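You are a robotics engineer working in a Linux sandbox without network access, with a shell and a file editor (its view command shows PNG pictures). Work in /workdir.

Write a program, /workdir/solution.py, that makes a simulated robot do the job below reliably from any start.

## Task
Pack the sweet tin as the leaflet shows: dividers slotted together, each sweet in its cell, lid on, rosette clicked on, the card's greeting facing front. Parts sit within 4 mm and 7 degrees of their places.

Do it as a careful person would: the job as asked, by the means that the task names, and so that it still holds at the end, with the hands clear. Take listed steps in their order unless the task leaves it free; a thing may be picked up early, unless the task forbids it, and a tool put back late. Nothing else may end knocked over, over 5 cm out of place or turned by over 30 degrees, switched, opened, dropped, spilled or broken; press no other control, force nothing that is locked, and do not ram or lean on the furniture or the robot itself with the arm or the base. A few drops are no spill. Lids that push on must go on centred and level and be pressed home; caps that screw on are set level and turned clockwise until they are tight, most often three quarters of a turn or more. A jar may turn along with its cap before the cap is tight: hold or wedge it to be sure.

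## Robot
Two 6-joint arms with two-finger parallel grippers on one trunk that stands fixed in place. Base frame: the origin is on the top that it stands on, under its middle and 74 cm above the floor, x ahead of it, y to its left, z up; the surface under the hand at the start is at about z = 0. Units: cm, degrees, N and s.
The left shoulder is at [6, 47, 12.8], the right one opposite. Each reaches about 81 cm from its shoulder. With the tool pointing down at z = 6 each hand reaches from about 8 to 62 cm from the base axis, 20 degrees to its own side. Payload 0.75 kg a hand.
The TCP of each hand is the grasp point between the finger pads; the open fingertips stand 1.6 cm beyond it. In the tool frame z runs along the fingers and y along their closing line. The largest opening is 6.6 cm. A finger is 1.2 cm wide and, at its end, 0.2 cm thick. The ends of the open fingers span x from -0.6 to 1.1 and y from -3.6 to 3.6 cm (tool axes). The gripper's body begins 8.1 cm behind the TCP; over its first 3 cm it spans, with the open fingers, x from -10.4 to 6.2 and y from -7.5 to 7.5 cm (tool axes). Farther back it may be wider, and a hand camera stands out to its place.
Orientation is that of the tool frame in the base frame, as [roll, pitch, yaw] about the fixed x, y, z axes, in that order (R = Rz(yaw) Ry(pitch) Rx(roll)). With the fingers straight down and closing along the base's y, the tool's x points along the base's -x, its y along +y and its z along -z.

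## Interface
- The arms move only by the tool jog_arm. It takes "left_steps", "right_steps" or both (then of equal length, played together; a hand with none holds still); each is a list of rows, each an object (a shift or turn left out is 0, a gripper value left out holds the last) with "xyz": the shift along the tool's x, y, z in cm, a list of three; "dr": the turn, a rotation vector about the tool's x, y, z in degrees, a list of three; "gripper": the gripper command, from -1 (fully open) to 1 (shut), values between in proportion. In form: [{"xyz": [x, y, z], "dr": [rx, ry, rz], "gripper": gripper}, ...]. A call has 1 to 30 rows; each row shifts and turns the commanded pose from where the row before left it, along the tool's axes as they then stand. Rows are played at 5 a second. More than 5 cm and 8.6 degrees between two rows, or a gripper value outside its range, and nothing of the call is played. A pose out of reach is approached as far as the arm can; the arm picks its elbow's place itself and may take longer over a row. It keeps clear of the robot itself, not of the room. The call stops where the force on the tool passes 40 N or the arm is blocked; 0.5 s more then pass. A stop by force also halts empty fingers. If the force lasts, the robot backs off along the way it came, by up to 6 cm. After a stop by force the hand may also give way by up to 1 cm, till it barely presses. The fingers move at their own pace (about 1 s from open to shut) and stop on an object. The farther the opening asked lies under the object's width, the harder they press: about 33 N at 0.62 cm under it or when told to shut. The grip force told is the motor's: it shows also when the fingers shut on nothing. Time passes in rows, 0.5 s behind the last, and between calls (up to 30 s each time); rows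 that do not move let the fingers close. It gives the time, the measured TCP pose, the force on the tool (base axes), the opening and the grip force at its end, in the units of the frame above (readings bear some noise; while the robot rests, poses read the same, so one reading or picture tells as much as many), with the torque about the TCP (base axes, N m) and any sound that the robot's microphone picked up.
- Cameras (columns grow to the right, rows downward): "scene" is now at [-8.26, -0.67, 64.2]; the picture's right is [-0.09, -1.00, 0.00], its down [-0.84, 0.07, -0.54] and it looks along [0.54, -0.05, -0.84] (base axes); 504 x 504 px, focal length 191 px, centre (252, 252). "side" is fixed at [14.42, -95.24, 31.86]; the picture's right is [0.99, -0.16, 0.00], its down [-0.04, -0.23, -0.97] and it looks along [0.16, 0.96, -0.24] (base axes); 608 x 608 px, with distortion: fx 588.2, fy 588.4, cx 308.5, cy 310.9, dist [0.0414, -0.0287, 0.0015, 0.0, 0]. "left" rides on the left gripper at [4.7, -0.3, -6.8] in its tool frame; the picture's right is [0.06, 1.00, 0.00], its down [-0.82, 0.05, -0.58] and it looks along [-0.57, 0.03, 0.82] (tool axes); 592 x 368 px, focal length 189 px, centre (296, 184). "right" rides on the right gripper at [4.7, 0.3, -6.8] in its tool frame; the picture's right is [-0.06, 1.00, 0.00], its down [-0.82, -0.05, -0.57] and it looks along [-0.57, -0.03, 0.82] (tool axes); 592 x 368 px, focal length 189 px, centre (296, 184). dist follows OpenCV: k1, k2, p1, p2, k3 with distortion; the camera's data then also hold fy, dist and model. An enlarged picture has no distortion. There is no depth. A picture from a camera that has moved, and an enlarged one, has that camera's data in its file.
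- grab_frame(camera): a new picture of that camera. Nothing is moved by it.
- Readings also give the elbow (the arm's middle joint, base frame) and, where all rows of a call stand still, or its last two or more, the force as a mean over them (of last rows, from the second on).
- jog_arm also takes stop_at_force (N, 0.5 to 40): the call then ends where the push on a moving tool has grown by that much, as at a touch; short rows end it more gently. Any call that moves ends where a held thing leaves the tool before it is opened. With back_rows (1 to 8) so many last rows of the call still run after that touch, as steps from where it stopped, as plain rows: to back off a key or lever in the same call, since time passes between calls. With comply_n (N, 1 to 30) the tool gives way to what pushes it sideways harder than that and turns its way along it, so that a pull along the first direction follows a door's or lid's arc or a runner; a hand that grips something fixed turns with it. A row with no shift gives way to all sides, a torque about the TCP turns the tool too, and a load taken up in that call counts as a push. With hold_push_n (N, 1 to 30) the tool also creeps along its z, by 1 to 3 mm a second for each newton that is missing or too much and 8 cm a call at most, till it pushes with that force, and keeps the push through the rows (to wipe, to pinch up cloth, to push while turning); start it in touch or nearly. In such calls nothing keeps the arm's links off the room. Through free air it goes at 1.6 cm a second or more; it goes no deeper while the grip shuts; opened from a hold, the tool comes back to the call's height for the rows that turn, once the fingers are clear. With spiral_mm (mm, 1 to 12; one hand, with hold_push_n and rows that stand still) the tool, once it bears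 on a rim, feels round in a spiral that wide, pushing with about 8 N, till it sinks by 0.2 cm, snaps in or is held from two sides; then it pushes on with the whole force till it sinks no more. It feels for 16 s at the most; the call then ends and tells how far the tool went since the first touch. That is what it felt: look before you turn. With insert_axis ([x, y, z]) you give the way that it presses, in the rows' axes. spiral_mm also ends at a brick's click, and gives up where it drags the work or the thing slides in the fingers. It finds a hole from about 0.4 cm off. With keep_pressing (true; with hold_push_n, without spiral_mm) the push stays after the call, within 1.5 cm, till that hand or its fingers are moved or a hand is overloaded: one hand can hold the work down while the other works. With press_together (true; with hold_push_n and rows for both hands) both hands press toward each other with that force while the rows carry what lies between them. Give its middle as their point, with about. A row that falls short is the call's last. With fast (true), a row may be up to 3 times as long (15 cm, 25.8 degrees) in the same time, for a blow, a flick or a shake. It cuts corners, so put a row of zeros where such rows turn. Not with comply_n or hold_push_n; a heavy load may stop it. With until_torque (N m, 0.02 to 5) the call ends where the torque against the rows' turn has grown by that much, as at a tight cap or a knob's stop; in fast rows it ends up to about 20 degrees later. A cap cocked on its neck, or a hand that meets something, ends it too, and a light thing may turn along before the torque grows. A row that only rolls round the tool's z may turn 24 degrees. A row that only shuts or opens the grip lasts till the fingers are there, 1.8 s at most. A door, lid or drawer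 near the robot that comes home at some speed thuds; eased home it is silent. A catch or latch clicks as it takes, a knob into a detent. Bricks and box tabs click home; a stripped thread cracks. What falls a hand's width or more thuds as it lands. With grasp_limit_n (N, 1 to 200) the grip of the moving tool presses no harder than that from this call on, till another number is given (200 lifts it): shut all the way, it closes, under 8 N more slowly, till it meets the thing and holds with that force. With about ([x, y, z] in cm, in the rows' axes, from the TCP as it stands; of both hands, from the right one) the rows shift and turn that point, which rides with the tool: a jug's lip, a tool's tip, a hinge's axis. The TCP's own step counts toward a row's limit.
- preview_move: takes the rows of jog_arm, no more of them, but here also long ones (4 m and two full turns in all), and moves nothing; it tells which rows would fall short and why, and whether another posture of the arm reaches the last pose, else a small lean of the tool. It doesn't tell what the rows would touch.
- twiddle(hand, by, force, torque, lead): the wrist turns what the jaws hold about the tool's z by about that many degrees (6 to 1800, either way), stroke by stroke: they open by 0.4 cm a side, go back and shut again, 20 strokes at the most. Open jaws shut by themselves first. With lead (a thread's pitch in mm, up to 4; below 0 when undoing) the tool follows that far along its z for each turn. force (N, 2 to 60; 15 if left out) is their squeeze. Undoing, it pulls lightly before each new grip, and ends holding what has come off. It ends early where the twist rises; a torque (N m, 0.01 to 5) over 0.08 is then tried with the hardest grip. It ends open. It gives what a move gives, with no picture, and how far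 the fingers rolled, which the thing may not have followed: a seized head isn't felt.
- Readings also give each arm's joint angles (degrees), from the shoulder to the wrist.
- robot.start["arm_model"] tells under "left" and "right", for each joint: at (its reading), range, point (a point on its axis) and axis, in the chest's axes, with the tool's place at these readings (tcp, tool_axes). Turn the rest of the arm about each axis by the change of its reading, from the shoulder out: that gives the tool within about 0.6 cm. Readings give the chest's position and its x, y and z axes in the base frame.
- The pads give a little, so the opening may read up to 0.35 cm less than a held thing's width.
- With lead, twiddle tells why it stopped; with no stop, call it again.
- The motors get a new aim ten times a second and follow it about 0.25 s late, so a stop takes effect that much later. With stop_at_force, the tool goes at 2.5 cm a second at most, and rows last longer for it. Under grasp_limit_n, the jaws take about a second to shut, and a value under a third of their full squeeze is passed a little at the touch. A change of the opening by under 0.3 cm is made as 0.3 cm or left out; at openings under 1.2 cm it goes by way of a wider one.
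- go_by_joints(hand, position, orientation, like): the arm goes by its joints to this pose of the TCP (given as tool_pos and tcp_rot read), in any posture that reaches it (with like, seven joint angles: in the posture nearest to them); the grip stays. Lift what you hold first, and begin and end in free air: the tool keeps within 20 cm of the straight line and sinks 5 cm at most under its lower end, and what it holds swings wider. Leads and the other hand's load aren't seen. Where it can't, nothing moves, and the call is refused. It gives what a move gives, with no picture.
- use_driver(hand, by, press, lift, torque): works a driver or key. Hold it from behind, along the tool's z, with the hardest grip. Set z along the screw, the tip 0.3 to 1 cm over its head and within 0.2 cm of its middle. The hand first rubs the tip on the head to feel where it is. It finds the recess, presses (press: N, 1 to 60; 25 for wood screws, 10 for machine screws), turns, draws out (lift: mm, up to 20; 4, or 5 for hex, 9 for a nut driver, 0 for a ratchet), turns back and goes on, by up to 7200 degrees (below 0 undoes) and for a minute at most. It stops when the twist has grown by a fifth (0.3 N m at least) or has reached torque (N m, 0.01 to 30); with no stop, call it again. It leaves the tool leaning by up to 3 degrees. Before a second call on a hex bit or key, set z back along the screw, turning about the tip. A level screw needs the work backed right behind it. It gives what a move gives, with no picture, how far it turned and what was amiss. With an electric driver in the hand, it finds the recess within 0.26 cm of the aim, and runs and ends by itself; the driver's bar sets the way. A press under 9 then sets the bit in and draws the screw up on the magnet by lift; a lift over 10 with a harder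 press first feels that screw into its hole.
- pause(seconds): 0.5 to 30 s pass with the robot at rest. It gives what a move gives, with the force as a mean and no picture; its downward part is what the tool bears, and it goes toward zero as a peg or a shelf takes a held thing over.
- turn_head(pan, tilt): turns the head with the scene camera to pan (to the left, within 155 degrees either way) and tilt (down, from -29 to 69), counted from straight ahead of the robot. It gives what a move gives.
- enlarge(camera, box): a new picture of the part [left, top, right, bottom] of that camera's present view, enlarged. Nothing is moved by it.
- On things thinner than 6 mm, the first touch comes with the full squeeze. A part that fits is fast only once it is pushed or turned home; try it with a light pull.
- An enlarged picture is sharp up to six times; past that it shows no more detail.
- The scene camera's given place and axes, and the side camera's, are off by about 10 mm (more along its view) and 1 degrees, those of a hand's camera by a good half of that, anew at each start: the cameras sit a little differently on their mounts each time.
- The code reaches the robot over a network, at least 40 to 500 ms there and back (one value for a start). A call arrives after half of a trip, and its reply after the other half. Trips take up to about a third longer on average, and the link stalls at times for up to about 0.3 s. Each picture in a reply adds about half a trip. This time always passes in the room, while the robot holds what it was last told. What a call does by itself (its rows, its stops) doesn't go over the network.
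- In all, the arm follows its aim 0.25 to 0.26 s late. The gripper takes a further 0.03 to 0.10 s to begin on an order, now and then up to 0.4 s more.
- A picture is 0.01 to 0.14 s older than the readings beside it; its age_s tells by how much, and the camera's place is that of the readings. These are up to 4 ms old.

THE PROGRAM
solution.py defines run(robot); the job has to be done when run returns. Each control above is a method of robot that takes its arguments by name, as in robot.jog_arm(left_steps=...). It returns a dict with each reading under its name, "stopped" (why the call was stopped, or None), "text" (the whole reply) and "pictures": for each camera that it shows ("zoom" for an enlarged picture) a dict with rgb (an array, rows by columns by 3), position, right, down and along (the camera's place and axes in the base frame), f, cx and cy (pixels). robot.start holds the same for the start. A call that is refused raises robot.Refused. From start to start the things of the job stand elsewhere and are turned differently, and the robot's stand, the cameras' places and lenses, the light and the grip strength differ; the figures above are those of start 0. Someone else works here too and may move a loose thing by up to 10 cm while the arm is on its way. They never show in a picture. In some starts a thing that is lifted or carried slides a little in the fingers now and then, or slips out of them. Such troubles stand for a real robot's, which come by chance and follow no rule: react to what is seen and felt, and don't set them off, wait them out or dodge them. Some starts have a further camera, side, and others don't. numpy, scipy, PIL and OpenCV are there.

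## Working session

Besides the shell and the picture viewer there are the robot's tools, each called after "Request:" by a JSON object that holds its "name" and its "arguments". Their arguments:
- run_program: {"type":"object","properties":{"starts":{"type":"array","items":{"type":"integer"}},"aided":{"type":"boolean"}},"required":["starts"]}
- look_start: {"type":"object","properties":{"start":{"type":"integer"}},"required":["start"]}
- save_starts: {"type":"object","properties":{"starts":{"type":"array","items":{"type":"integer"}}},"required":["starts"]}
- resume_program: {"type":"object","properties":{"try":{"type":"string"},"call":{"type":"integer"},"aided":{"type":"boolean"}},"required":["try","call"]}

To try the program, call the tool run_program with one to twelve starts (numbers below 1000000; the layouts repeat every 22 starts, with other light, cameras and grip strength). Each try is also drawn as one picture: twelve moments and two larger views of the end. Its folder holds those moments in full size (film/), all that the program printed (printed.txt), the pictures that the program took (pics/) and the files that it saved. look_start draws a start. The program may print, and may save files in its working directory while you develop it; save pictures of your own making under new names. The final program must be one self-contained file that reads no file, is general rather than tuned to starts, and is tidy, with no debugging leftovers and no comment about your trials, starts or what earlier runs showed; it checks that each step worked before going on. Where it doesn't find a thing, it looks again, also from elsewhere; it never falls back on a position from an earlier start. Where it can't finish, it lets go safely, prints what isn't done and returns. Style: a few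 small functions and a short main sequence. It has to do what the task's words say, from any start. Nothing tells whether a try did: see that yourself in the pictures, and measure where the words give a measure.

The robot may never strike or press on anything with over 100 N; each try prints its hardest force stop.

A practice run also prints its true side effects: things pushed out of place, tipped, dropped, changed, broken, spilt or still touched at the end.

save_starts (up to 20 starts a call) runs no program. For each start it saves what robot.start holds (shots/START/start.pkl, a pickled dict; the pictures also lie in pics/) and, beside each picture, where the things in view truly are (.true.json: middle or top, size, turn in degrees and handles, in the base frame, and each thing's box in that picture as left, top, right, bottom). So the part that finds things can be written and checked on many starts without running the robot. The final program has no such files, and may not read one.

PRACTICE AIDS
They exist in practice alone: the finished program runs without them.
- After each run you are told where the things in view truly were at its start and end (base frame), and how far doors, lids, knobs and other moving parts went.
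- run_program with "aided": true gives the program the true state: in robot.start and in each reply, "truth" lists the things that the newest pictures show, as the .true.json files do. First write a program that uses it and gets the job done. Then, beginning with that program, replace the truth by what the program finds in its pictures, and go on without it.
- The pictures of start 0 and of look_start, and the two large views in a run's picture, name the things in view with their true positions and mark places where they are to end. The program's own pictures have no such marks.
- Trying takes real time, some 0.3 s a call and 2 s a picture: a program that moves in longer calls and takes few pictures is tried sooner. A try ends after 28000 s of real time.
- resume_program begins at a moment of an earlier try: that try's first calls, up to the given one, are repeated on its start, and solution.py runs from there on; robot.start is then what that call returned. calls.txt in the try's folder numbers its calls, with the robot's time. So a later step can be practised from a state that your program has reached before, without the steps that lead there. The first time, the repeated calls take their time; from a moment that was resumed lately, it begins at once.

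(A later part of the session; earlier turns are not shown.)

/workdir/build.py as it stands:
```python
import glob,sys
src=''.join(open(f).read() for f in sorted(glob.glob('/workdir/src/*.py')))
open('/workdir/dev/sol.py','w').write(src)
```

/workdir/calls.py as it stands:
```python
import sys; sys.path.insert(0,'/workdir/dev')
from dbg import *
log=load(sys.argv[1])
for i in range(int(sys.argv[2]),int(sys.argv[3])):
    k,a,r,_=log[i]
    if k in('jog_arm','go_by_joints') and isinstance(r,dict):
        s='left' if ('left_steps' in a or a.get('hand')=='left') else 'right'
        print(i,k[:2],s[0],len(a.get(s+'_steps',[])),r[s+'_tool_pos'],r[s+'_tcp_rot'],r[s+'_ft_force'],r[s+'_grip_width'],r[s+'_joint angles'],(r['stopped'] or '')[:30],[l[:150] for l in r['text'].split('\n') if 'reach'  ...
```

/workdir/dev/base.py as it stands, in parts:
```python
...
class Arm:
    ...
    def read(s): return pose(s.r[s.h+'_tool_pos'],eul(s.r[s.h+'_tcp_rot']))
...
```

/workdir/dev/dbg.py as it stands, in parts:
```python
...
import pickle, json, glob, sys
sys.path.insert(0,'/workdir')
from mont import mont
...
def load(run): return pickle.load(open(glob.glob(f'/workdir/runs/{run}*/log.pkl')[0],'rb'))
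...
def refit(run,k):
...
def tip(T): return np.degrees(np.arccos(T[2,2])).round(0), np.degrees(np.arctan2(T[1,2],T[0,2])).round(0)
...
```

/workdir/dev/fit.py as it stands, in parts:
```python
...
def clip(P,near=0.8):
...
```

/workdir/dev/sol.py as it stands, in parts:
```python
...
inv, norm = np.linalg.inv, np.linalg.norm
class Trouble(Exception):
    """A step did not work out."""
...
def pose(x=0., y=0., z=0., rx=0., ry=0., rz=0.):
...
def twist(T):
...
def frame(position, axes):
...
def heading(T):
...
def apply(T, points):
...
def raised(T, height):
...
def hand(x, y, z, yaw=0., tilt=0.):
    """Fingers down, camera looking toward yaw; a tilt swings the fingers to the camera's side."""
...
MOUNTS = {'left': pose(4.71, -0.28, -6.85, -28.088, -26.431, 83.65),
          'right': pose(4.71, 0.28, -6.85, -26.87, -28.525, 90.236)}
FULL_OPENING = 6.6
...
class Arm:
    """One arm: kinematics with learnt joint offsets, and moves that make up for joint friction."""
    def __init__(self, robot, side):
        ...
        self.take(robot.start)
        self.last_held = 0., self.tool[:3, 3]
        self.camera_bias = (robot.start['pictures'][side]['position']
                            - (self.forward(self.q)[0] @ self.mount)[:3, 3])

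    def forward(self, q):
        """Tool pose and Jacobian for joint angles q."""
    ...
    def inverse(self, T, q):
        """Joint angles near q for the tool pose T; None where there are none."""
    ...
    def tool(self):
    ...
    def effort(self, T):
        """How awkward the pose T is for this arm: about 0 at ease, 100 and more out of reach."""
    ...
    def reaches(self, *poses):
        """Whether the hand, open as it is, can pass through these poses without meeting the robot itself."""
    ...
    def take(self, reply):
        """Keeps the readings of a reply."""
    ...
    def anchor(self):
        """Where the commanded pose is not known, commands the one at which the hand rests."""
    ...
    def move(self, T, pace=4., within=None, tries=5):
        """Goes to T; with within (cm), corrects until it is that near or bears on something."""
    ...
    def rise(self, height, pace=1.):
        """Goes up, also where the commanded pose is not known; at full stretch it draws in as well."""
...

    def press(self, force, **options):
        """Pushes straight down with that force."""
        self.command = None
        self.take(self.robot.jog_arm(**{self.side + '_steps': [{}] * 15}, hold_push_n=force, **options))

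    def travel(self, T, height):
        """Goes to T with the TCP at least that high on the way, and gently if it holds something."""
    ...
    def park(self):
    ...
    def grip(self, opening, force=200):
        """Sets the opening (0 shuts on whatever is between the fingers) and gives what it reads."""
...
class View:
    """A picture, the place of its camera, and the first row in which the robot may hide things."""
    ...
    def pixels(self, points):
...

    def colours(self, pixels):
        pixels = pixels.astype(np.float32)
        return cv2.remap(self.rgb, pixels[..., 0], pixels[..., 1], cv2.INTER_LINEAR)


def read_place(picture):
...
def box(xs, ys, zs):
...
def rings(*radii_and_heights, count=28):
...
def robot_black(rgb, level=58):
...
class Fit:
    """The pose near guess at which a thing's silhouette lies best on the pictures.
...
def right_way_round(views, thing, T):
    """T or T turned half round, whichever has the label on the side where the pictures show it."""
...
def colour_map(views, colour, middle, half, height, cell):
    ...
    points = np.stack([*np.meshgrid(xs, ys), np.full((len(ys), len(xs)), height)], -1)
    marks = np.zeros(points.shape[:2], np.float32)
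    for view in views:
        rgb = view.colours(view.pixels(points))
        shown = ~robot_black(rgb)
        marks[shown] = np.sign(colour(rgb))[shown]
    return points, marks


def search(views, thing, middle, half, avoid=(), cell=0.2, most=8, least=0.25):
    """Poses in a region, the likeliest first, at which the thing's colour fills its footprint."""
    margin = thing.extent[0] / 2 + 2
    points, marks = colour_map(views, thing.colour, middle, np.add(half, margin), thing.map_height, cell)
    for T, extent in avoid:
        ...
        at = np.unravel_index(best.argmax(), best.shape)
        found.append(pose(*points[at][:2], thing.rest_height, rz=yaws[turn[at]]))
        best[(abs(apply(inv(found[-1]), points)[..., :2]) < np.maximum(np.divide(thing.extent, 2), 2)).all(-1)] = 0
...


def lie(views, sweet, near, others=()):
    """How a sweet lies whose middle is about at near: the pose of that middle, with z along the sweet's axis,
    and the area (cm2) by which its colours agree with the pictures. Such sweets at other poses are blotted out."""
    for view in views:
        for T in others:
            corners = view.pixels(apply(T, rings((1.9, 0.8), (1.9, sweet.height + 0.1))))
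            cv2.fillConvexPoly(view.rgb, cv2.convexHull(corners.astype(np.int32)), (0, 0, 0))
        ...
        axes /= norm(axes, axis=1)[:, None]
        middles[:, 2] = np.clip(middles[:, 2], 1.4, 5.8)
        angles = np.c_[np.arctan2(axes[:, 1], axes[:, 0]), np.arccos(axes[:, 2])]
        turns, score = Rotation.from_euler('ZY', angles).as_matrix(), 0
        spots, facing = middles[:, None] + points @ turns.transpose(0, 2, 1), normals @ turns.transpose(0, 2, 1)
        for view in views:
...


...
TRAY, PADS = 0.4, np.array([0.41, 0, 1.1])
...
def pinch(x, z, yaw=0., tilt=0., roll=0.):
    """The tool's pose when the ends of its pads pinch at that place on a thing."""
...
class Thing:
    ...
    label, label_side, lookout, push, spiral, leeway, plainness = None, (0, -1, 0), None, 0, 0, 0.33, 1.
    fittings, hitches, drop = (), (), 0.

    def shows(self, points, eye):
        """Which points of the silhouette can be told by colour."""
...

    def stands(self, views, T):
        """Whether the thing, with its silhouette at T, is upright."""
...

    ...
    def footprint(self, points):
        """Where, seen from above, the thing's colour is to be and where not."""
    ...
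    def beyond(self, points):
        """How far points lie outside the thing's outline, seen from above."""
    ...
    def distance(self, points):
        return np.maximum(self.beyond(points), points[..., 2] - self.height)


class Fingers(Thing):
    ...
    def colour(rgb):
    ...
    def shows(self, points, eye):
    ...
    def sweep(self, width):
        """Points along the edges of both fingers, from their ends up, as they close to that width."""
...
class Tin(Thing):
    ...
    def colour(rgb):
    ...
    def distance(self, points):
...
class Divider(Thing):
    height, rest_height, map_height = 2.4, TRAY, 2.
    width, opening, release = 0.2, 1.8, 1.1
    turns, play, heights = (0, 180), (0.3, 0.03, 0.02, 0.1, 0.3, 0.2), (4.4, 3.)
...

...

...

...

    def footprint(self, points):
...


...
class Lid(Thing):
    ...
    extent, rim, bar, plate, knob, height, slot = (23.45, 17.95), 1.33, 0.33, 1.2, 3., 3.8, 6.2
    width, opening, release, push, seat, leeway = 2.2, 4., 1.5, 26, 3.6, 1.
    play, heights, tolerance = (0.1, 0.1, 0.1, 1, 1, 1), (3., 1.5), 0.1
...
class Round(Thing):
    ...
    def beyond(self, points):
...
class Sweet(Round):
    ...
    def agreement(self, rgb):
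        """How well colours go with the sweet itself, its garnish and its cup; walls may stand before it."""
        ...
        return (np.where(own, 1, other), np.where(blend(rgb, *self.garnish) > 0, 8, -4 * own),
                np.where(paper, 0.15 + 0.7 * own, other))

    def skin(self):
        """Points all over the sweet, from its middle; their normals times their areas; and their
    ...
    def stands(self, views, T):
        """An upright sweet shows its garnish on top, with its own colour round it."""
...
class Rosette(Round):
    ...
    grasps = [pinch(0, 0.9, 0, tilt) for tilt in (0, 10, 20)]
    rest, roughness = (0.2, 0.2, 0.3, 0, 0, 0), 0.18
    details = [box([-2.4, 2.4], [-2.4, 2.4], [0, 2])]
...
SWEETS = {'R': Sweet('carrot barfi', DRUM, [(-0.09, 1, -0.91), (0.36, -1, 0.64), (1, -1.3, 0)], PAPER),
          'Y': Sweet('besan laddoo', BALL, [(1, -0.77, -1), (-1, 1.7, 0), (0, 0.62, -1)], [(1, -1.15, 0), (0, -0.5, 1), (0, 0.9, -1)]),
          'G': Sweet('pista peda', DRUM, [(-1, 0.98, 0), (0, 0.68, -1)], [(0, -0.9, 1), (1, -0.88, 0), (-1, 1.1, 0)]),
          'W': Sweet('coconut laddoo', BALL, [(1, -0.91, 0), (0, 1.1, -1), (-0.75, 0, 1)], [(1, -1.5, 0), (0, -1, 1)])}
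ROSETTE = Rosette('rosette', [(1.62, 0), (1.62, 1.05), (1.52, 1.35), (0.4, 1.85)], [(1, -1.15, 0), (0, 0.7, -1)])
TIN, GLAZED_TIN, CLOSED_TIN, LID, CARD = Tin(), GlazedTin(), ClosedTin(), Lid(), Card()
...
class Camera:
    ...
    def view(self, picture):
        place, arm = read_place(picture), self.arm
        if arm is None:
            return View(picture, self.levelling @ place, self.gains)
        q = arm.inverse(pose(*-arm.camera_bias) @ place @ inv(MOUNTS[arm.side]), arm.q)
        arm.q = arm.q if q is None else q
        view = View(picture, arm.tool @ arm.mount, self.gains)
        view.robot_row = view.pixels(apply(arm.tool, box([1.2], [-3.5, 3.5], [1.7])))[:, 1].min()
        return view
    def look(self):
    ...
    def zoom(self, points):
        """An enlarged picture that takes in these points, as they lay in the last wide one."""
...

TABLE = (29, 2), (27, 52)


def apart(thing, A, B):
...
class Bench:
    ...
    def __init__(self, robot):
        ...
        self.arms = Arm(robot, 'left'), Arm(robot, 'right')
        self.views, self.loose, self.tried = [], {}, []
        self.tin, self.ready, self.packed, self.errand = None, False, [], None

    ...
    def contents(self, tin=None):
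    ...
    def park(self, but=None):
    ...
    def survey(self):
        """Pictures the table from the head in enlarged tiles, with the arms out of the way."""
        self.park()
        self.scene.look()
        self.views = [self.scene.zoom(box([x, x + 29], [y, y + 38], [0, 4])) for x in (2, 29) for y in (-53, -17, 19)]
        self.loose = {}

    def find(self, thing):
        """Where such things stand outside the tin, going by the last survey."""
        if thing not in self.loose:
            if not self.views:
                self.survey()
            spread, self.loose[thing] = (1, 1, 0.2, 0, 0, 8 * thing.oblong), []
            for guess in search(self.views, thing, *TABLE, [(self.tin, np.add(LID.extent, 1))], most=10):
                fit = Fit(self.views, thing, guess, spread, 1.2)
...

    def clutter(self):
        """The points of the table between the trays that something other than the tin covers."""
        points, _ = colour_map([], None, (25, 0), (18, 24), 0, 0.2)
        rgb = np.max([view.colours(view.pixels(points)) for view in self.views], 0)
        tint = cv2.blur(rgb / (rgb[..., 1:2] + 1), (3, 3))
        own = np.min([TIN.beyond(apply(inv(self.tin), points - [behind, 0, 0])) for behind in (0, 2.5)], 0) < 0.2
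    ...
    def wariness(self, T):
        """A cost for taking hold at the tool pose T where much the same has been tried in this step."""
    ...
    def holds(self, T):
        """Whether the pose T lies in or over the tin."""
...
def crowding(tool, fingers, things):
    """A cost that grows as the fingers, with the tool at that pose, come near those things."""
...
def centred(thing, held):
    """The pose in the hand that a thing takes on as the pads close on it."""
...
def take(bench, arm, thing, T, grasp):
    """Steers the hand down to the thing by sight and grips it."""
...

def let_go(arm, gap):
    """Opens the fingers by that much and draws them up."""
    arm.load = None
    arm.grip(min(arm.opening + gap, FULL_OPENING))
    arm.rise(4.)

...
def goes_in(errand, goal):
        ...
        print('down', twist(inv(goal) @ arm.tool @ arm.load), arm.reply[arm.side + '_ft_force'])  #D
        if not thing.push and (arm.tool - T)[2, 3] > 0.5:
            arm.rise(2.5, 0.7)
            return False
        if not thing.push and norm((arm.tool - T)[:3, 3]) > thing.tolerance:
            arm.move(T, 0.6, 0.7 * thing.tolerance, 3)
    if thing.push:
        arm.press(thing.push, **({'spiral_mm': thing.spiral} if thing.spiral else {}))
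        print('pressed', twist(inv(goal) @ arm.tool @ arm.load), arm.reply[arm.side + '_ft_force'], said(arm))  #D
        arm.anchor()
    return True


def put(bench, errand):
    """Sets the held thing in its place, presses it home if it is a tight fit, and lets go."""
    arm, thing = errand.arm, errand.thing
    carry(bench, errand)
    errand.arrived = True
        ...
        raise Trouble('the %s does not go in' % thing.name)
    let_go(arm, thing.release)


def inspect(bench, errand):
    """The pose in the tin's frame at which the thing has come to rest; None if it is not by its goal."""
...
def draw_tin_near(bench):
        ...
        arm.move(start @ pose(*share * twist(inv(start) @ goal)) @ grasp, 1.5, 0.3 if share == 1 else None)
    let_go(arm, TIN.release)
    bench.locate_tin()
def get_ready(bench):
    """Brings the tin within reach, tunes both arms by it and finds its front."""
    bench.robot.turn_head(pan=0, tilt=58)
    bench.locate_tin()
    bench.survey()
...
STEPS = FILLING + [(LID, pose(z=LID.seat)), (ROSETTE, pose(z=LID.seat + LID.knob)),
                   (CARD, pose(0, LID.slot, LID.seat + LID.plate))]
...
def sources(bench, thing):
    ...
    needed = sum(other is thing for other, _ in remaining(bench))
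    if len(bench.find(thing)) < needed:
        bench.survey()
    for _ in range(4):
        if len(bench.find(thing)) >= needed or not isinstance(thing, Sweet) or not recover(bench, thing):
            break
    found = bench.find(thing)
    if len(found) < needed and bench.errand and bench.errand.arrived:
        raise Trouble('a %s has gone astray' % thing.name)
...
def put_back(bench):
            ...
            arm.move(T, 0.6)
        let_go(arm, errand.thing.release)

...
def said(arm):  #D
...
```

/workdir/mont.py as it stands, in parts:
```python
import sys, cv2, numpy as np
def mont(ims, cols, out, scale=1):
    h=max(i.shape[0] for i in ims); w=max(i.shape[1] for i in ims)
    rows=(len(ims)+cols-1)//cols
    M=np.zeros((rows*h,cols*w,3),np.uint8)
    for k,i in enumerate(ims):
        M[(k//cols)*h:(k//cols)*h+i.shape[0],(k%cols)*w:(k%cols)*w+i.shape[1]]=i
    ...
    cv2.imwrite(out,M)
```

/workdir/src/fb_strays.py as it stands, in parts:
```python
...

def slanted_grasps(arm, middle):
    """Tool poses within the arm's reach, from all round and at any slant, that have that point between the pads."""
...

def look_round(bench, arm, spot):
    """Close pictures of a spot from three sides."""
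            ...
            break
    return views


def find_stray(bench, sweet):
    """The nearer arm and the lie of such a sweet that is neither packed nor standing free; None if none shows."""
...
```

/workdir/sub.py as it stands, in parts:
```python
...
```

```bash
cd /workdir; cat > /tmp/e.py <<'E'
import sys; sys.path.insert(0,'/workdir')
from sub import *
F='/workdir/src/fb_strays.py'
# readings alone give the hand camera's place
sub(A,'''        self.last_held = 0., self.tool[:3, 3]
        self.camera_bias = (robot.start['pictures'][side]['position']
                            - (self.forward(self.q)[0] @ self.mount)[:3, 3])
''','''        self.last_held = 0., self.tool[:3, 3]
''')
sub(C,'''        place, arm = read_place(picture), self.arm
        if arm is None:
            return View(picture, self.levelling @ place, self.gains)
        q = arm.inverse(pose(*-arm.camera_bias) @ place @ inv(MOUNTS[arm.side]), arm.q)
        arm.q = arm.q if q is None else q
        view = View(picture, arm.tool @ arm.mount, self.gains)
        view.robot_row = view.pixels(apply(arm.tool, box''','''        if self.arm is None:
            return View(picture, self.levelling @ read_place(picture), self.gains)
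        view = View(picture, self.arm.tool @ self.arm.mount, self.gains)
        view.robot_row = view.pixels(apply(self.arm.tool, box''')
sub(V,'''def lie(views, sweet, near, others=()):
    """How a sweet lies whose middle is about at near: the pose of that middle, with z along the sweet's axis,
    and the area (cm2) by which its colours agree with the pictures. Such sweets at other poses are blotted out."""
    for view in views:
        for T in others:
''','''def lie(views, sweet, near, floor, things):
    """How a sweet lies whose middle is about at near, among things and over a floor of that height: the pose
    of that middle, with z along the sweet's axis, and the area (cm2) by which its colours agree with the pictures.

    Other sweets of its kind are blotted out of the pictures."""
    for view in views:
        for _, T in filter(lambda entry: entry[0] is sweet, things):
''')
sub(V,'''        middles[:, 2] = np.clip(middles[:, 2], 1.4, 5.8)
''','''        middles[:, 2] = np.clip(middles[:, 2], floor + 1.45, 5.8)
''')
sub(V,'''        turns, score = Rotation.from_euler('ZY', angles).as_matrix(), 0
''','''        turns = Rotation.from_euler('ZY', angles).as_matrix()
        score = 8 * np.min([thing.distance(apply(inv(T), middles)) for thing, T in things], 0).clip(0, 1.1) - 8.8
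''')
sub(D,"np.where(paper, 0.15 + 0.7 * own, other))","np.where(paper, PW[0] + (0.85 - PW[0]) * own, np.minimum(other, PW[1])))")
open(D,'a').write('PW = [0.15, -0.25]  #D\n')
E
python /tmp/e.py; python build.py; cat > lietest.py <<'E'
import sys,re; sys.path.insert(0,'/workdir/dev')
from dbg import *
import sol
def cases():
  for d in sorted(glob.glob('runs/03[789]_*')):
    run=d[5:]; seen=[]; tin=None; n=0
    for l in open(d+'/printed.txt'):
        if l.startswith(('tin [','ready')): tin=pose(*np.array(re.findall(r'\[([^\]]*)\]',l)[0].split(),float))
        if l.startswith('STATE'): n=int(l.split()[1][1:])
        m=re.search(r'#(\d+) lie [23]',l)
        if not m: continue
        V,th,L,near,_,others,s=refit(run,m[1])
        if any(nn==th.name and norm(L[:3,3]-p)<.6 and abs(t-tip(L)[0])<15 for nn,p,t in seen): continue
        seen.append((th.name,L[:3,3],tip(L)[0]))
        things=[(TIN,tin)]+[(t,tin@P) for t,P in STEPS[:5]]+[(th,T) for T in others]
        yield run,m[1],V,th,L,near,things,s
if __name__=='__main__':
  for run,k,V,th,L,near,things,s in cases():
    if s>8: continue
    out=[]
    for pw in ([.15,-.25],[.4,-.25],[.4,-.6],[.5,-1]):
        sol.PW[:]=pw; M,t=lie(V,th,near,.6*(TIN.beyond(apply(inv(things[0][1]),near))<0),things); out.append('%4.1f(%3d %.1f)'%(t,tip(M)[0],norm(M[:3,3]-L[:3,3])))
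    print(run[2:],k,th.name[:6],L[:3,3].round(1),tip(L)[0],round(s,1),*out,flush=True)
E
time python lietest.py
```

```text
7_start46 585 pista  [15.3  7.7  2.5] 95.0 3.2  6.4( 95 0.0)  7.9( 97 0.0)  7.7( 93 0.2)  8.2( 96 0.1)
7_start47 179 carrot [17.9  8.9  2.5] 8.0 6.4  8.9( 13 0.1)  9.2( 10 0.0)  8.9(  9 0.1)  8.9( 11 0.1)
7_start57 390 pista  [13.4 -4.7  2.6] 90.0 0.5  4.7( 89 0.1)  6.1( 91 0.1)  6.0( 88 0.1)  6.6( 90 0.1)
7_start62 181 carrot [25.2 28.4  2.2] 91.0 2.9  6.7( 94 0.1)  8.1( 97 0.2)  8.0( 96 0.1)  8.5( 97 0.2)
8_start48 212 carrot [19.4  7.3  2.5] 96.0 4.2  4.2( 96 0.0)  5.5( 98 0.1)  5.5( 98 0.1)  5.9( 97 0.1)
8_start48 311 carrot [39.   6.1  2.1] 95.0 5.0  5.0( 95 0.0)  6.4( 97 0.1)  6.4( 98 0.1)  7.0( 96 0.1)
8_start48 354 carrot [35.3 -2.9  1.9] 94.0 6.0  6.0( 93 0.0)  7.3( 94 0.0)  7.3( 95 0.1)  7.9( 96 0.0)
8_start48 470 carrot [15.1  3.3  2.5] 97.0 5.2  5.2( 93 0.1)  6.3( 95 0.0)  6.2( 94 0.0)  6.7( 96 0.0)
8_start48 566 carrot [38.4  6.6  2.1] 97.0 5.8  5.8( 97 0.1)  7.5( 95 0.0)  7.5( 96 0.0)  8.2( 98 0.1)
8_start48 724 besan  [22.1 13.2  1.9] 103.0 6.2  6.3(101 0.0)  7.6(104 0.1)  7.5(103 0.1)  7.9(102 0.1)
8_start53 198 carrot [12.6  5.3  2.4] 87.0 3.6  3.6( 88 0.1)  4.4( 93 0.3)  4.1( 85 0.3)  4.3( 84 0.2)
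8_start53 485 carrot [35.5  3.6  1.9] 94.0 6.3  6.3( 94 0.1)  7.9( 99 0.1)  7.9( 94 0.0)  8.5( 97 0.0)
8_start53 749 besan  [18.8  7.8  4.8] 28.0 1.5  1.4( 36 0.5)  1.4( 39 0.5)  1.4( 39 0.5)  1.4( 27 0.5)
8_start53 819 besan  [18.7  7.9  4.8] 44.0 1.4  1.5( 37 0.6)  1.5( 30 0.6)  1.5( 32 0.5)  1.4( 29 0.6)
8_start53 855 besan  [20.2  6.6  1.4] 144.0 0.5  1.4( 31 4.4)  1.4( 27 4.4)  1.3( 31 4.4)  1.3( 30 4.5)
8_start61 189 carrot [24.9 27.4  2.3] 95.0 6.0  6.1( 94 0.0)  7.4( 98 0.1)  7.4( 94 0.0)  8.0( 95 0.1)
8_start61 629 carrot [25.6  8.2  2.4] 3.0 7.8  7.8(  2 0.1)  8.0(  8 0.1)  7.9(  9 0.1)  7.8( 11 0.1)
8_start69 189 carrot [28.9 32.1  2.4] 96.0 6.1  6.0( 93 0.1)  7.8( 94 0.1)  7.9( 96 0.0)  8.6( 96 0.0)
Still running in the background as job /tmp/bash_jobs.1000/7d7b84656c62 (pid 10288).
```

```bash
cd /workdir; sleep 100; cat /tmp/bash_jobs.1000/7d7b84656c62/stdout | tail -n +19; kill -- -$(cat /tmp/bash_jobs.1000/7d7b84656c62/pid) 2>/dev/null; sed -n '/^def lie/,$p' src/c_vision.py
```

```text
8_start69 282 carrot [20.   1.7  2.5] 95.0 4.1  4.1( 97 0.1)  5.4( 98 0.1)  5.3( 98 0.1)  5.8(100 0.1)
8_start69 363 carrot [39.7  6.7  1.9] 94.0 4.9  4.9( 96 0.1)  6.4( 96 0.0)  6.4( 98 0.1)  6.9( 97 0.0)
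8_start69 561 pista  [8.5 5.2 1.9] 74.0 7.3  7.2( 80 0.2)  7.9( 78 0.1)  7.3( 80 0.1)  7.0( 78 0.2)
9_start71 186 carrot [38.9 38.1  2.2] 177.0 1.8  1.8(178 0.0)  4.7(178 0.1)  4.7(175 0.2)  5.9(176 0.1)
9_start71 187 carrot [27.2  6.   1.4] 103.0 1.3  1.1(117 0.6)  2.2(164 1.8)  1.9(165 1.7)  2.2(162 1.7)
def lie(views, sweet, near, floor, things):
    """How a sweet lies whose middle is about at near, among things and over a floor of that height: the pose
    of that middle, with z along the sweet's axis, and the area (cm2) by which its colours agree with the pictures.

    Other sweets of its kind are blotted out of the pictures."""
    for view in views:
        for _, T in filter(lambda entry: entry[0] is sweet, things):
            corners = view.pixels(apply(T, rings((1.9, 0.8), (1.9, sweet.height + 0.1))))
            cv2.fillConvexPoly(view.rgb, cv2.convexHull(corners.astype(np.int32)), (0, 0, 0))
    (points, normals, kinds), random = sweet.skin(), np.random.default_rng(0)
    middles, axes = near + random.normal(size=(2400, 3)) * [0.8, 0.8, 1.2], random.normal(size=(2400, 3))
    for noise in np.geomspace(0.6, 0.04, 12):
        axes /= norm(axes, axis=1)[:, None]
        middles[:, 2] = np.clip(middles[:, 2], floor + 1.45, 5.8)
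        angles = np.c_[np.arctan2(axes[:, 1], axes[:, 0]), np.arccos(axes[:, 2])]
        turns = Rotation.from_euler('ZY', angles).as_matrix()
        score = 8 * np.min([thing.distance(apply(inv(T), middles)) for thing, T in things], 0).clip(0, 1.1) - 8.8
        spots, facing = middles[:, None] + points @ turns.transpose(0, 2, 1), normals @ turns.transpose(0, 2, 1)
        for view in views:
            rays, rgb = view.place[:3, 3] - spots, view.colours(view.pixels(spots))
            areas = np.maximum((rays * facing).sum(-1), 0) / norm(rays, axis=-1) ** 3 * ~robot_black(rgb)
            areas *= norm(view.place[:3, 3] - near) ** 2
            score += (areas * np.choose(kinds, sweet.agreement(rgb))).sum(1) / len(views)
        best = np.argsort(-score)[:60]
        found, area = frame(middles[best[0]], turns[best[0]]), score[best[0]]
        middles, axes = (a[best].repeat(12, 0) + noise * random.normal(size=(720, 3)) for a in (middles, axes))
    halos = [view.colours(view.pixels(found[:3, 3] + rings((2.7, 0))[None] @ view.place[:3, :3].T)) for view in views]
    return found, area - 10 * max(0, np.mean(sweet.colour(np.array(halos)) > 0) - 0.3)
```

```bash
cd /workdir; cat > /tmp/e.py <<'E'
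import sys; sys.path.insert(0,'/workdir')
from sub import *
s=open(V).read(); s=s[:s.index('def lie(')]+'''def lie(views, sweet, near, floor, things):
    """How a sweet lies whose middle is about at near, among things and over a floor of that height: the pose
    of that middle, with z along the sweet's axis, and the area (cm2) by which its colours agree with the pictures.

    Other sweets of its kind are blotted out, and its colour all round it counts against it."""
    charts = [(np.dstack(sweet.agreement(view.rgb)) * ~robot_black(view.rgb)[..., None]).astype(np.float32) for view in views]
    for view, chart in zip(views, charts):
        for T in (T for thing, T in things if thing is sweet):
            corners = view.pixels(apply(T, rings((1.9, 0.8), (1.9, sweet.height + 0.1))))
            cv2.fillConvexPoly(chart, cv2.convexHull(corners.astype(np.int32)), (0, 0, 0))
    (points, normals, kinds), random = sweet.skin(), np.random.default_rng(0)
    middles, axes = near + random.normal(size=(2400, 3)) * [0.8, 0.8, 1.2], random.normal(size=(2400, 3))
    for noise in np.geomspace(0.6, 0.04, 12):
        axes /= norm(axes, axis=1)[:, None]
        middles[:, 2] = np.clip(middles[:, 2], floor + 1.45, 5.8)
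        turns = Rotation.from_euler('ZY', np.c_[np.arctan2(axes[:, 1], axes[:, 0]), np.arccos(axes[:, 2])]).as_matrix()
        spots = middles[:, None] + points @ turns.transpose(0, 2, 1)
        score = 8 * np.min([thing.distance(apply(inv(T), middles)) - 1.1 for thing, T in things], 0).clip(max=0)
        for view, chart in zip(views, charts):
            rays = view.place[:3, 3] - middles
            rays *= norm(view.place[:3, 3] - near) ** 2 / norm(rays, axis=1)[:, None] ** 3
            areas = np.maximum(np.einsum('ni,nij->nj', rays, turns) @ normals.T, 0)
            score += (areas * sample(chart, view.pixels(spots))[:, range(len(kinds)), kinds]).sum(1) / len(views)
        best = np.argsort(-score)[:60]
        found, area = frame(middles[best[0]], turns[best[0]]), score[best[0]]
        middles, axes = (a[best].repeat(12, 0) + noise * random.normal(size=(720, 3)) for a in (middles, axes))
    halos = [view.colours(view.pixels(found[:3, 3] + rings((2.7, 0))[None] @ view.place[:3, :3].T)) for view in views]
    return found, area - 10 * max(0, np.mean(sweet.colour(np.array(halos)) > 0) - 0.3)
'''
open(V,'w').write(s)
sub(V,'''        pixels = pixels.astype(np.float32)
        return cv2.remap(self.rgb, pixels[..., 0], pixels[..., 1], cv2.INTER_LINEAR)
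''','''        return sample(self.rgb, pixels)


def sample(image, pixels):
    return cv2.remap(image, pixels.astype(np.float32), None, cv2.INTER_LINEAR)
''')
E
python /tmp/e.py; python build.py; sed -i 's/for pw in (.*):/for pw in ([.4,-.6],[.5,-1],[.6,-1]):/; s/if s>8: continue/if s>4.5: continue/' lietest.py; time timeout 500 python lietest.py
```

```text
7_start46 585 pista  [15.3  7.7  2.5] 95.0 3.2  6.9( 98 0.1)  7.2( 98 0.1)  8.0( 93 0.2)
7_start57 390 pista  [13.4 -4.7  2.6] 90.0 0.5  5.4( 94 0.1)  6.0( 89 0.1)  6.4( 95 0.1)
7_start62 181 carrot [25.2 28.4  2.2] 91.0 2.9  7.4( 96 0.2)  7.9( 95 0.2)  8.4( 96 0.1)
8_start48 212 carrot [19.4  7.3  2.5] 96.0 4.2  5.0( 99 0.1)  5.6( 99 0.1)  6.1( 98 0.1)
8_start53 198 carrot [12.6  5.3  2.4] 87.0 3.6  3.7( 93 0.2)  3.5( 92 0.2)  3.9( 96 0.3)
8_start53 749 besan  [18.8  7.8  4.8] 28.0 1.5  0.8(  7 1.2)  0.9( 33 0.4)  1.1( 89 2.8)
8_start53 819 besan  [18.7  7.9  4.8] 44.0 1.4  1.1( 31 0.5)  1.0( 30 0.7)  1.0( 33 0.7)
8_start53 855 besan  [20.2  6.6  1.4] 144.0 0.5  0.9( 31 4.3)  0.9( 33 4.2)  1.1( 89 4.9)
8_start69 282 carrot [20.   1.7  2.5] 95.0 4.1  4.9(101 0.1)  5.4(101 0.2)  5.9(102 0.2)
9_start71 186 carrot [38.9 38.1  2.2] 177.0 1.8  4.2(176 0.1)  5.2(173 0.1)  6.3(177 0.1)
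9_start71 187 carrot [27.2  6.   1.4] 103.0 1.3  2.1( 92 0.8)  2.2( 96 0.7)  2.7( 95 0.8)
9_start71 188 carrot [28.3  5.9  1.4] 63.0 1.5  1.6( 98 1.4)  1.9( 90 1.4)  2.3(103 1.5)
9_start71 238 carrot [13.1 -4.3  1.4] 118.0 0.6  1.1(134 5.2)  1.2(136 5.2)  1.6(142 4.5)
9_start71 289 carrot [14.6  0.6  1.4] 166.0 0.7  1.4(150 0.7)  1.6(142 0.7)  2.2(147 0.7)
9_start71 290 carrot [14.8  1.3  1.4] 171.0 0.8  1.6(176 0.7)  1.7(174 0.7)  2.6(175 0.7)
9_start71 335 carrot [14.3 -4.6  1.4] 166.0 0.6  1.1(136 0.8)  1.2(135 0.8)  1.7(137 0.8)
9_start71 382 carrot [27.5  0.3  1.6] 97.0 1.8  2.4( 99 0.8)  2.7( 95 0.7)  3.3( 94 0.7)
9_start71 428 carrot [12.2 -3.6  1.4] 86.0 0.8  1.0(136 2.8)  1.1(134 2.8)  1.6(135 2.8)
9_start71 615 carrot [14.1  1.1  1.4] 166.0 0.5  1.0(138 1.0)  1.0(135 0.9)  1.5(135 1.0)
real	0m58.620s
user	1m36.921s
sys	0m2.554s
```

```bash
cd /workdir; cat > /tmp/e.py <<'E'
import sys; sys.path.insert(0,'/workdir')
from sub import *
F='/workdir/src/fb_strays.py'
sub(D,"np.where(paper, PW[0] + (0.85 - PW[0]) * own, np.minimum(other, PW[1])))","np.where(paper, 0.45 + 0.4 * own, np.minimum(other, -0.7)))")
sub(D,'PW = [0.15, -0.25]  #D\n','')
sub(D,'''        return np.maximum(self.beyond(points), points[..., 2] - self.height)
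''','''        beside, above = self.beyond(points), points[..., 2] - self.height
        return np.where((beside > 0) & (above > 0), np.hypot(beside, above), np.maximum(beside, above))
''')
sub(D,"    fittings, hitches, drop = (), (), 0.\n","    fittings, hitches, drop, last_bit, sound = (), (), 0., 0.5, ''\n")
sub(D,"width, opening, release = 0.2, 1.8, 1.1","width, opening, release, last_bit = 0.2, 1.8, 1.1, 0.85")
sub(D,"2.2, 4., 1.5, 26, 3.6, 1.","2.2, 4., 1.5, 28, 3.6, 1.")
sub(D,"rest, roughness = (0.2, 0.2, 0.3, 0, 0, 0), 0.18","rest, roughness, sound = (0.2, 0.2, 0.3, 0, 0, 0), 0.18, 'snap'")
# vision
sub(V,'''    def colours(self, pixels):''','''    def takes_in(self, point):
        return (abs(self.pixels(point) - self.size / 2) < self.size / 2).all()

    def colours(self, pixels):''')
sub(V,'''    marks = np.zeros(points.shape[:2], np.float32)
    for view in views:
        rgb = view.colours(view.pixels(points))
        shown = ~robot_black(rgb)
        marks[shown] = np.sign(colour(rgb))[shown]
''','''    marks, nearest = np.zeros(points.shape[:2], np.float32), np.full(points.shape[:2], np.inf)
    for view in views:
        rgb, far = view.colours(view.pixels(points)), norm(points - view.place[:3, 3], axis=-1)
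        shown = ~robot_black(rgb) & (far <= nearest)
        marks[shown], nearest[shown] = np.sign(colour(rgb))[shown], far[shown]
''')
sub(V,'''def search(views, thing, middle, half, avoid=(), cell=0.2, most=8, least=0.25):
    """Poses in a region, the likeliest first, at which the thing's colour fills its footprint."""''','''def search(views, thing, middle, half, avoid=(), cell=0.2, most=8, least=0.25, lift=0.):
    """Poses in a region, lift cm above the thing's usual height and the likeliest first, at which its
    colour fills its footprint."""''')
sub(V,"thing.map_height, cell)","thing.map_height + lift, cell)")
sub(V,"thing.rest_height, rz=yaws","thing.rest_height + lift, rz=yaws")
sub(V,'''    charts = [(np.dstack''','''    views = [view for view in views if view.takes_in(near)] or views[:1]
    charts = [(np.dstack''')
# bench
sub(B,'''TABLE = (29, 2), (27, 52)
''','''TABLE = (29, 2), (27, 52)
TOUR = [(14, 26, 0), (33, 26, 0), (30, 8, -150), (18, 12, -80)]
''')
sub(B,"        self.views, self.loose, self.tried = [], {}, []\n","        self.tiles, self.views, self.loose, self.tried = [], [], {}, []\n")
s=open(B).read(); a=s.index('        self.views = [self.scene.zoom(box'); b=s.index('    def clutter')
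s=s[:a]+'''        self.tiles = [self.scene.zoom(box([x, x + 29], [y, y + 38], [0, 4])) for x in (2, 29) for y in (-53, -17, 19)]
        self.views, self.loose = self.tiles, {}

    def tour(self):
        """Pictures the table from elsewhere: from each hand in turn, held high over it."""
        self.views = []
        for arm in self.arms:
            self.park(but=arm)
            arm.grip(FULL_OPENING)
            for T in filter(arm.reaches, [hand(x, y * arm.sign, 17, yaw * arm.sign, 15) for x, y, yaw in TOUR]):
                arm.travel(T, 14)
                self.views.append(arm.camera.look())

    def nearest(self, point):
        """Those of the last pictures of the table that were taken nearest to a point."""
        least = min((norm(view.place[:3, 3] - point) for view in self.views if view.takes_in(point)), default=np.inf)
        return [view for view in self.views if norm(view.place[:3, 3] - point) < 1.3 * least]

    def find(self, thing):
        """Where such things stand free, going by the last pictures of the table."""
        if thing not in self.loose:
            if not self.views:
                self.survey()
            self.loose[thing] = []
            self.seek(thing)
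        return self.loose[thing]

    def seek(self, thing, lift=0., slant=0.):
        """Notes such things that stand on the table or, with lift (cm), that have come to lie on the tin."""
        spread = (1, 1, 0.2 + slant / 6, slant, slant, 8 * thing.oblong)
        avoid = [] if lift else [(self.tin, np.add(LID.extent, 1))]
        for guess in search(self.views, thing, *TABLE, avoid, most=10, lift=lift):
            views = self.nearest(guess[:3, 3])
            fit = Fit(views, thing, guess, spread, 1.2)
            if thing.label is not None:
                fit = Fit(views, thing, right_way_round(views, thing, fit.pose), spread, 0.4)
            if (fit.quality > 0.7 and thing.stands(views, fit.pose) and (lift or not self.holds(fit.pose))
                    and all(norm((fit.pose - T)[:2, 3]) > 2 for T in self.loose[thing])):
                self.loose[thing].append(fit.pose)

'''+s[b:]
open(B,'w').write(s)
sub(B,"for view in self.views], 0)\n        tint","for view in self.tiles], 0)\n        tint")
sub(B,'''        self.park()
        wide = self.scene.look()
        for guess in search([wide], CLOSED_TIN if self.closed else TIN, *TABLE, cell=0.3, most=3):
''','''        self.park()
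        for pan, tilt in HEAD_POSES:
            self.robot.turn_head(pan=pan, tilt=tilt)
            view = self.tin_in(self.scene.look())
            if view:
                return view
        self.robot.turn_head(pan=HEAD_POSES[0][0], tilt=HEAD_POSES[0][1])
        raise Trouble('the tin is not to be seen')

    def tin_in(self, wide):
        for guess in search([wide], CLOSED_TIN if self.closed else TIN, *TABLE, cell=0.3, most=3):
''')
sub(B,'''                return view
        raise Trouble('the tin is not to be seen')

    def sight_tin''','''                return view
        return None

    def sight_tin''')
sub(B,"TOUR = [","HEAD_POSES = [(0, 58), (18, 66), (-18, 50)]\nTOUR = [")
sub(J,"    bench.robot.turn_head(pan=0, tilt=58)\n","")
sub(B,'''def let_go(arm, gap):
    """Opens the fingers by that much and draws them up."""
    arm.load = None
    arm.grip(min(arm.opening + gap, FULL_OPENING))
''','''def let_go(arm, thing):
    """Opens the fingers clear of the thing and draws them up."""
    arm.load = None
    arm.grip(min(max(arm.opening, thing.width - 0.2) + thing.release, FULL_OPENING))
''')
sub(J,"let_go(arm, TIN.release)","let_go(arm, TIN)")
sub(J,"let_go(arm, errand.thing.release)","let_go(arm, errand.thing)")
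sub(B,"(arm.tool - T)[2, 3] > 0.5:","(arm.tool - T)[2, 3] > (0.5 if height > bottom else thing.last_bit):")
sub(B,'''        if not thing.push and norm((arm.tool - T)[:3, 3]) > thing.tolerance:
            arm.move(T, 0.6, 0.7 * thing.tolerance, 3)
    if thing.push:
        arm.press(thing.push, **({'spiral_mm': thing.spiral} if thing.spiral else {}))
        print('pressed', twist(inv(goal) @ arm.tool @ arm.load), arm.reply[arm.side + '_ft_force'], said(arm))  #D
        arm.anchor()
    return True
''','''        if not thing.push and norm((arm.tool - T)[:3, 3]) > thing.tolerance:
            arm.move(T, 0.6, 0.7 * thing.tolerance, 3)
    return True


def press_on_top(arm, thing, T):
    """Presses the thing at T home with the ends of the shut fingers."""
    top = T @ pinch(0, thing.height + 0.5, heading(inv(T) @ arm.tool @ pose(rz=90)) - 90)
    arm.grip(0)
    arm.move(raised(top, 1.5), 1., 0.1)
    arm.press(30)
    arm.rise(4.)
''')
sub(B,'''    let_go(arm, thing.release)


def inspect''','''    heard = arm.press(thing.push, thing.spiral) if thing.push else ''
    print('pressed', thing.push and (twist(inv(bench.tin @ errand.goal) @ arm.tool @ arm.load), heard))  #D
    let_go(arm, thing)
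    if thing.sound not in heard:
        press_on_top(arm, thing, bench.tin @ errand.goal)


def inspect''')
sub(A,'''    def press(self, force, **options):
        """Pushes straight down with that force."""
        self.command = None
        self.take(self.robot.jog_arm(**{self.side + '_steps': [{}] * 15}, hold_push_n=force, **options))
''','''    def press(self, force, spiral=0):
        """Pushes straight down with that force, with spiral (mm) feeling for a hole; gives what was heard."""
        self.command, seeking = None, {'spiral_mm': spiral} if spiral else {}
        self.take(self.robot.jog_arm(**{self.side + '_steps': [{}] * 15}, hold_push_n=force, **seeking))
        heard = self.reply['text'].partition('heard:')[2].partition('\\n')[0]
        self.anchor()
        return heard
''')
sub(J,'''    if len(bench.find(thing)) < needed:
        bench.survey()
    for _ in range(4):
        if len(bench.find(thing)) >= needed or not isinstance(thing, Sweet) or not recover(bench, thing):
            break
    found = bench.find(thing)
''','''    for look in (bench.survey, bench.tour):
        if len(bench.find(thing)) < needed:
            look()
            bench.find(thing)
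            bench.seek(thing)
        for _ in range(4):
            if len(bench.find(thing)) >= needed or not isinstance(thing, Sweet) or not recover(bench, thing):
                break
    for lift in (0, 2.5, LID.seat + LID.plate - TRAY):
        if thing in (LID, ROSETTE) and not bench.find(thing):
            bench.seek(thing, lift, 5 * thing.oblong)
    found = bench.find(thing)
''')
# strays
s=open(F).read(); a=s.index('def slanted_grasps'); b=s.index('def look_round')
s=s[:a]+'''def slanted_grasps(arm, middle, rolls=(0,)):
    """Tool poses within the arm's reach, from all round and at any slant, that have that point between the pads."""
    poses = [pose(*middle) @ pinch(0, 0, yaw, tilt, roll)
             for yaw in range(0, 360, 15) for tilt in (-35, -20, 0, 15, 28) for roll in rolls]
    return [T for T in poses if arm.effort(T) + arm.effort(raised(T, 6)) < 100]


'''+s[b:s.index('def find_stray')]+'''def find_stray(bench, sweet, things):
    """The nearer arm and the lie of such a sweet that is not among the known things; None if none shows."""

    def lie_at(views, near):
        return lie(views, sweet, near, TIN.floor * bench.holds(pose(*near)), things)

    last = max(bench.arms, key=lambda arm: arm.last_held[0]).last_held[1]
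    patches = search(bench.views, sweet, *TABLE, [(T, (4, 4)) for other, T in things if other is sweet], most=12, least=0.05)
    spots = [apply(T, [0, 0, 2.3]) for T in patches if T[0, 3] < max(45, last[0] + 6)][:7]
    spots += list(apply(bench.tin, box([-8.25, -2.75, 2.75, 8.25], [-5.5, 0, 5.5], [2.5]))) * (bench.views is not bench.tiles)
    lies = [lie_at(bench.nearest(spot), spot) for spot in spots]
    print('patches', *['%s %d %.1f;' % (L[:3, 3].round(1), tipped(L), score) for L, score in lies if score > 1.5])  #D
    for _ in range(3):
        L, score = max(lies, key=lambda entry: entry[1] - 0.12 * norm(entry[0][:2, 3] - last[:2]), default=(None, 0))
        if L is None:
            break
        lies = [entry for entry in lies if norm((entry[0] - L)[:2, 3]) > 2 and entry[1] > 1.5]
        arm = min(bench.arms, key=lambda arm: norm(L[:3, 3] - arm.shoulder))
        views = look_round(bench, arm, L[:3, 3]) if score > 1.5 else []
        if views:
            L, score = lie_at(views, L[:3, 3])
            print('stray', sweet.name, len(views), L[:3, 3], tipped(L).round(), L[:3, 2], score.round(1))  #D
            if score > 3.1:
                return arm, L
    return None, None


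def tumbled_grasp(bench, arm, sweet, L, spot, things):
    """For a sweet that lies at L: the tool's pose and opening to take it, and the pose to set it on the spot with."""
    downs, skin, options = slanted_grasps(arm, spot), apply(L, sweet.skin()[0]), []
    near = [(thing, T) for thing, T in things if thing.oblong or norm((T - L)[:2, 3]) < 9]
    for T in slanted_grasps(arm, L[:3, 3], (0, -12, 12) if bench.holds(L) else (0,)):
        across = apply(inv(T), skin)[:, 1]
        T, opening = T @ pose(y=(across.min() + across.max()) / 2), np.ptp(across) + (0.45 if bench.holds(L) else 1)
        fingers, upright = Fingers(opening).sweep(np.ptp(across) - 0.2), T[:3, :3].T @ L[:3, 2]
        down = min(downs, key=lambda D: np.degrees(np.arccos(np.clip(D[2, :3] @ upright, -1, 1))) / 40 + 0.01 * norm(D[:3, 1] - T[:3, 1]))
        cost = tipped(down @ inv(T) @ L) / 40 + abs(upright[1]) + arm.effort(T) + arm.effort(down) + bench.wariness(T)
        options += [(cost + 0.6 * up + 2 * crowding(raised(T, up), fingers, near), raised(T, up), opening, down)
                    for up in (0, 0.4, 0.8, 1.2)]
    for cost, T, opening, down in sorted(options, key=lambda option: option[0])[:16]:
        arm.grip(opening)
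        if arm.reaches(raised(T, 6), T, raised(T, 6), raised(down, 6), down):
            print('stand up', round(cost, 2), twist(pose(ry=180) @ T)[3:], apply(T, PADS) - L[:3, 3], round(opening, 1), tipped(down @ inv(T) @ L).round(), spot)  #D
            return T, opening, down
    raise Trouble('no hand can get at the tumbled %s' % sweet.name)


def stand_up(bench, arm, sweet, L, things):
    """Takes a sweet that lies at L and sets it on a free spot, as nearly upright as the wrist can turn it."""
    taken = np.vstack([bench.clutter(), apply(bench.tin, box(np.arange(-11.3, 12), np.arange(-8.5, 9), [0]))])
    spots = box(np.arange(12, 37, 1.5), np.arange(-18, 19, 1.5), [sweet.middle])
    stretch, room = norm(spots - arm.shoulder, axis=1), norm(spots[:, None, :2] - taken[:, :2], axis=-1).min(1)
    spot = spots[np.argmax(np.minimum(room, 7) - 0.1 * stretch - 10 * (stretch > 53))]
    T, opening, down = tumbled_grasp(bench, arm, sweet, L, spot, things)
    bench.tried.append(T)
    arm.move(raised(T, 10.5 - T[2, 3]))
    arm.move(raised(T, 3.5), 2., 0.12)
    arm.move(T, 0.7, 0.15)
    try:
        if not 2.7 < arm.grip(0, sweet.squeeze) < opening - 0.3:
            raise Trouble('the fingers did not close on the tumbled %s' % sweet.name)
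        arm.load = centred(sweet, inv(arm.tool) @ L)
        print('took stray', arm.opening, twist(inv(T) @ arm.tool))  #D
        down = raised(down, 0.15 - apply(down @ arm.load, sweet.skin()[0])[:, 2].min())
        arm.rise(10 - arm.tool[2, 3], 1.)
        arm.move(raised(down, 10 - down[2, 3]), 2.)
        arm.move(down, 1., 0.2)
        arm.load = None
        arm.grip(arm.opening + 0.6)
    finally:
        let_go(arm, sweet)


def recover(bench, sweet):
    """Looks for such a sweet that has gone astray, and stands it up if need be; False if none shows."""
    things = [(TIN, bench.tin), *bench.contents(), *((other, T) for other in SWEETS.values() for T in bench.find(other))]
    arm, L = find_stray(bench, sweet, things)
    if L is None:
        return False
    if tipped(L) < 18 and L[2, 3] < 3.2:
        bench.loose[sweet].append(pose(*L[:2, 3], TIN.floor if bench.holds(L) else TRAY))
    else:
        stand_up(bench, arm, sweet, L, things)
        bench.survey()
    return True
'''
open(F,'w').write(s)
E
python /tmp/e.py; python build.py; grep -n "turn_head" -r src; python - <<'E'
import sys; sys.path.insert(0,'/workdir/dev')
from dbg import *
log=load('039_start75')
for i,(k,a,r,_) in enumerate(log):
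    if isinstance(r,dict) and 'heard' in r.get('text',''): print(i,[l for l in r['text'].split('\n') if 'heard' in l], [x for x in r if 'ear' in x or 'sound' in x])
E
python calls.py 039_start75 1183 1197 | cut -c1-150
```

```text
src/f_bench.py:118:            self.robot.turn_head(pan=pan, tilt=tilt)
src/f_bench.py:122:        self.robot.turn_head(pan=HEAD_POSES[0][0], tilt=HEAD_POSES[0][1])
1195 ['heard: snap'] ['heard']
1183 jo r 5 [18.5, -2.29, 10.62] [174.5, 0.0, -102.3] [2.2, 4.7, 1.6] 3.1 [72.0, 23.6, 0.0, 80.7, 5.6, 76.3, -7.1]  []
1186 jo r 5 [18.46, -2.39, 10.59] [174.5, -0.1, -102.3] [1.0, 3.3, 1.3] 3.1 [72.0, 23.6, 0.0, 80.8, 5.6, 76.4, -7.1]  []
1187 jo r 5 [18.38, -2.65, 10.3] [174.5, -0.7, -102.3] [-0.3, -2.8, -2.9] 3.1 [72.0, 23.6, 0.0, 81.4, 5.6, 76.4, -7.1]  []
1188 jo r 5 [18.4, -2.53, 10.4] [174.5, -0.6, -102.3] [-3.0, -7.0, -3.3] 3.1 [72.1, 23.7, 0.0, 81.0, 5.6, 76.6, -7.1]  []
1189 jo r 5 [18.41, -2.38, 10.43] [174.6, -0.3, -102.2] [0.4, 0.0, -0.7] 3.1 [72.1, 23.7, 0.0, 80.8, 5.5, 76.4, -7.0]  []
1190 jo r 5 [18.39, -2.43, 10.46] [174.4, -0.4, -102.3] [0.6, 1.3, -1.4] 3.1 [72.1, 23.7, 0.0, 80.8, 5.7, 76.5, -7.1]  []
1191 jo r 5 [18.51, -2.51, 10.4] [174.4, -0.5, -102.3] [0.9, -0.1, -0.8] 3.1 [71.9, 23.7, 0.0, 80.9, 5.7, 76.5, -7.2]  []
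1194 jo r 6 [18.53, -2.32, 10.3] [174.4, 0.1, -102.3] [0.4, -0.4, 0.8] 3.1 [71.9, 23.7, 0.0, 81.1, 5.7, 75.7, -7.2]  []
1195 jo r 15 [18.65, -2.3, 6.94] [175.3, 2.7, -102.6] [1.1, 2.9, 4.9] 2.64 [72.1, 24.2, 0.0, 87.2, 5.4, 66.6, -7.5] stopped in row 15 (right hand) []
1196 go r 0 [18.65, -2.3, 6.94] [175.3, 2.7, -102.6] [-0.7, -3.6, -1.1] 2.64 [72.1, 24.2, 0.0, 87.2, 5.4, 66.6, -7.5]  []
```

```bash
cd /workdir; cat > /tmp/e.py <<'E'
import sys; sys.path.insert(0,'/workdir')
from sub import *
sub(A,"""heard = self.reply['text'].partition('heard:')[2].partition('\\n')[0]""","heard = str(self.reply.get('heard'))")
E
python /tmp/e.py; python build.py; cat > /tmp/a.py <<'E'
import sys,time; sys.path.insert(0,'/workdir/dev')
from dbg import *
import sol
print(repr(load('039_start75')[1195][2]['heard']))
b=pickle.load(open('runs/039_start74/state_s9.pkl','rb'))[0]
T=things(); b.packed=[(T[t.name],p) for t,p in b.packed]; b.tried=[]
sol.Arm.reaches=lambda *a: True; sol.Arm.grip=lambda *a: 0
th=[(TIN,b.tin),*b.contents()]
for name,cell,off,az in [('R',(-8.25,-5.5),(-.8,-.9),0),('R',(-8.25,-5.5),(-.8,-.9),40),('R',(8.25,-5.5),(0,0),70),('Y',(2.75,-5.5),(0,-.9),0),('Y',(2.75,-5.5),(.8,-.9),90),('G',(-2.75,5.5),(.8,-.8),30),('G',(8.25,0),(-.8,.3),130)]:
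    L=b.tin@pose(cell[0]+off[0],cell[1]+off[1],2.45,rz=az)@pose(ry=95); arm=min(b.arms,key=lambda a:norm(L[:3,3]-a.shoulder)); t=time.time()
    print(name,cell,off,az,end=' '); tumbled_grasp(b,arm,SWEETS[name],L,np.array([33,10*arm.sign,1.75]),th)
print(time.time()-t)
L=pose(39,38,1.9,ry=178); tumbled_grasp(b,b.arms[0],SWEETS['R'],L,np.array([33,10,1.75]),th)
L=pose(30,28,2.2,ry=95); tumbled_grasp(b,b.arms[0],SWEETS['R'],L,np.array([14,16,1.75]),th)
E
python /tmp/a.py
```

```text
'snap'
R (-8.25, -5.5) (-0.8, -0.9) 0 stand up 8.15 [ 9.42  9.42 89.64] [-0.01  0.    0.  ] 4.1 60.0 [33.   10.    1.75]
R (-8.25, -5.5) (-0.8, -0.9) 40 stand up 7.38 [-7.33 27.35 29.4 ] [0.   0.01 0.  ] 4.3 37.0 [33.   10.    1.75]
R (8.25, -5.5) (0, 0) 70 stand up 3.48 [ 10.99  26.53 -44.08] [-0.07  0.07  1.2 ] 4.4 70.0 [ 33.   -10.     1.75]
Y (2.75, -5.5) (0, -0.9) 0 stand up 3.9 [-11.93   1.57 -14.95] [-0.03  0.12  1.23] 4.1 77.0 [ 33.   -10.     1.75]
Y (2.75, -5.5) (0.8, -0.9) 90 stand up 1.91 [11.76 27.9   2.93] [ 0.   -0.01  1.2 ] 4.1 32.0 [ 33.   -10.     1.75]
G (-2.75, 5.5) (0.8, -0.8) 30 stand up 2.91 [ 21.13 -11.81  57.06] [-0.  -0.   1.2] 4.1 80.0 [33.   10.    1.75]
G (8.25, 0) (-0.8, 0.3) 130 stand up 2.42 [ -4.2   30.4  -32.22] [ 0.01 -0.02  1.19] 4.1 35.0 [ 33.   -10.     1.75]
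1.2424252033233643
stand up 3.0 [-3.67 27.84 14.7 ] [-0. -0.  0.] 4.7 115.0 [33.   10.    1.75]
stand up 1.12 [ 0. 28.  0.] [0. 0. 0.] 4.7 32.0 [14.   16.    1.75]
```

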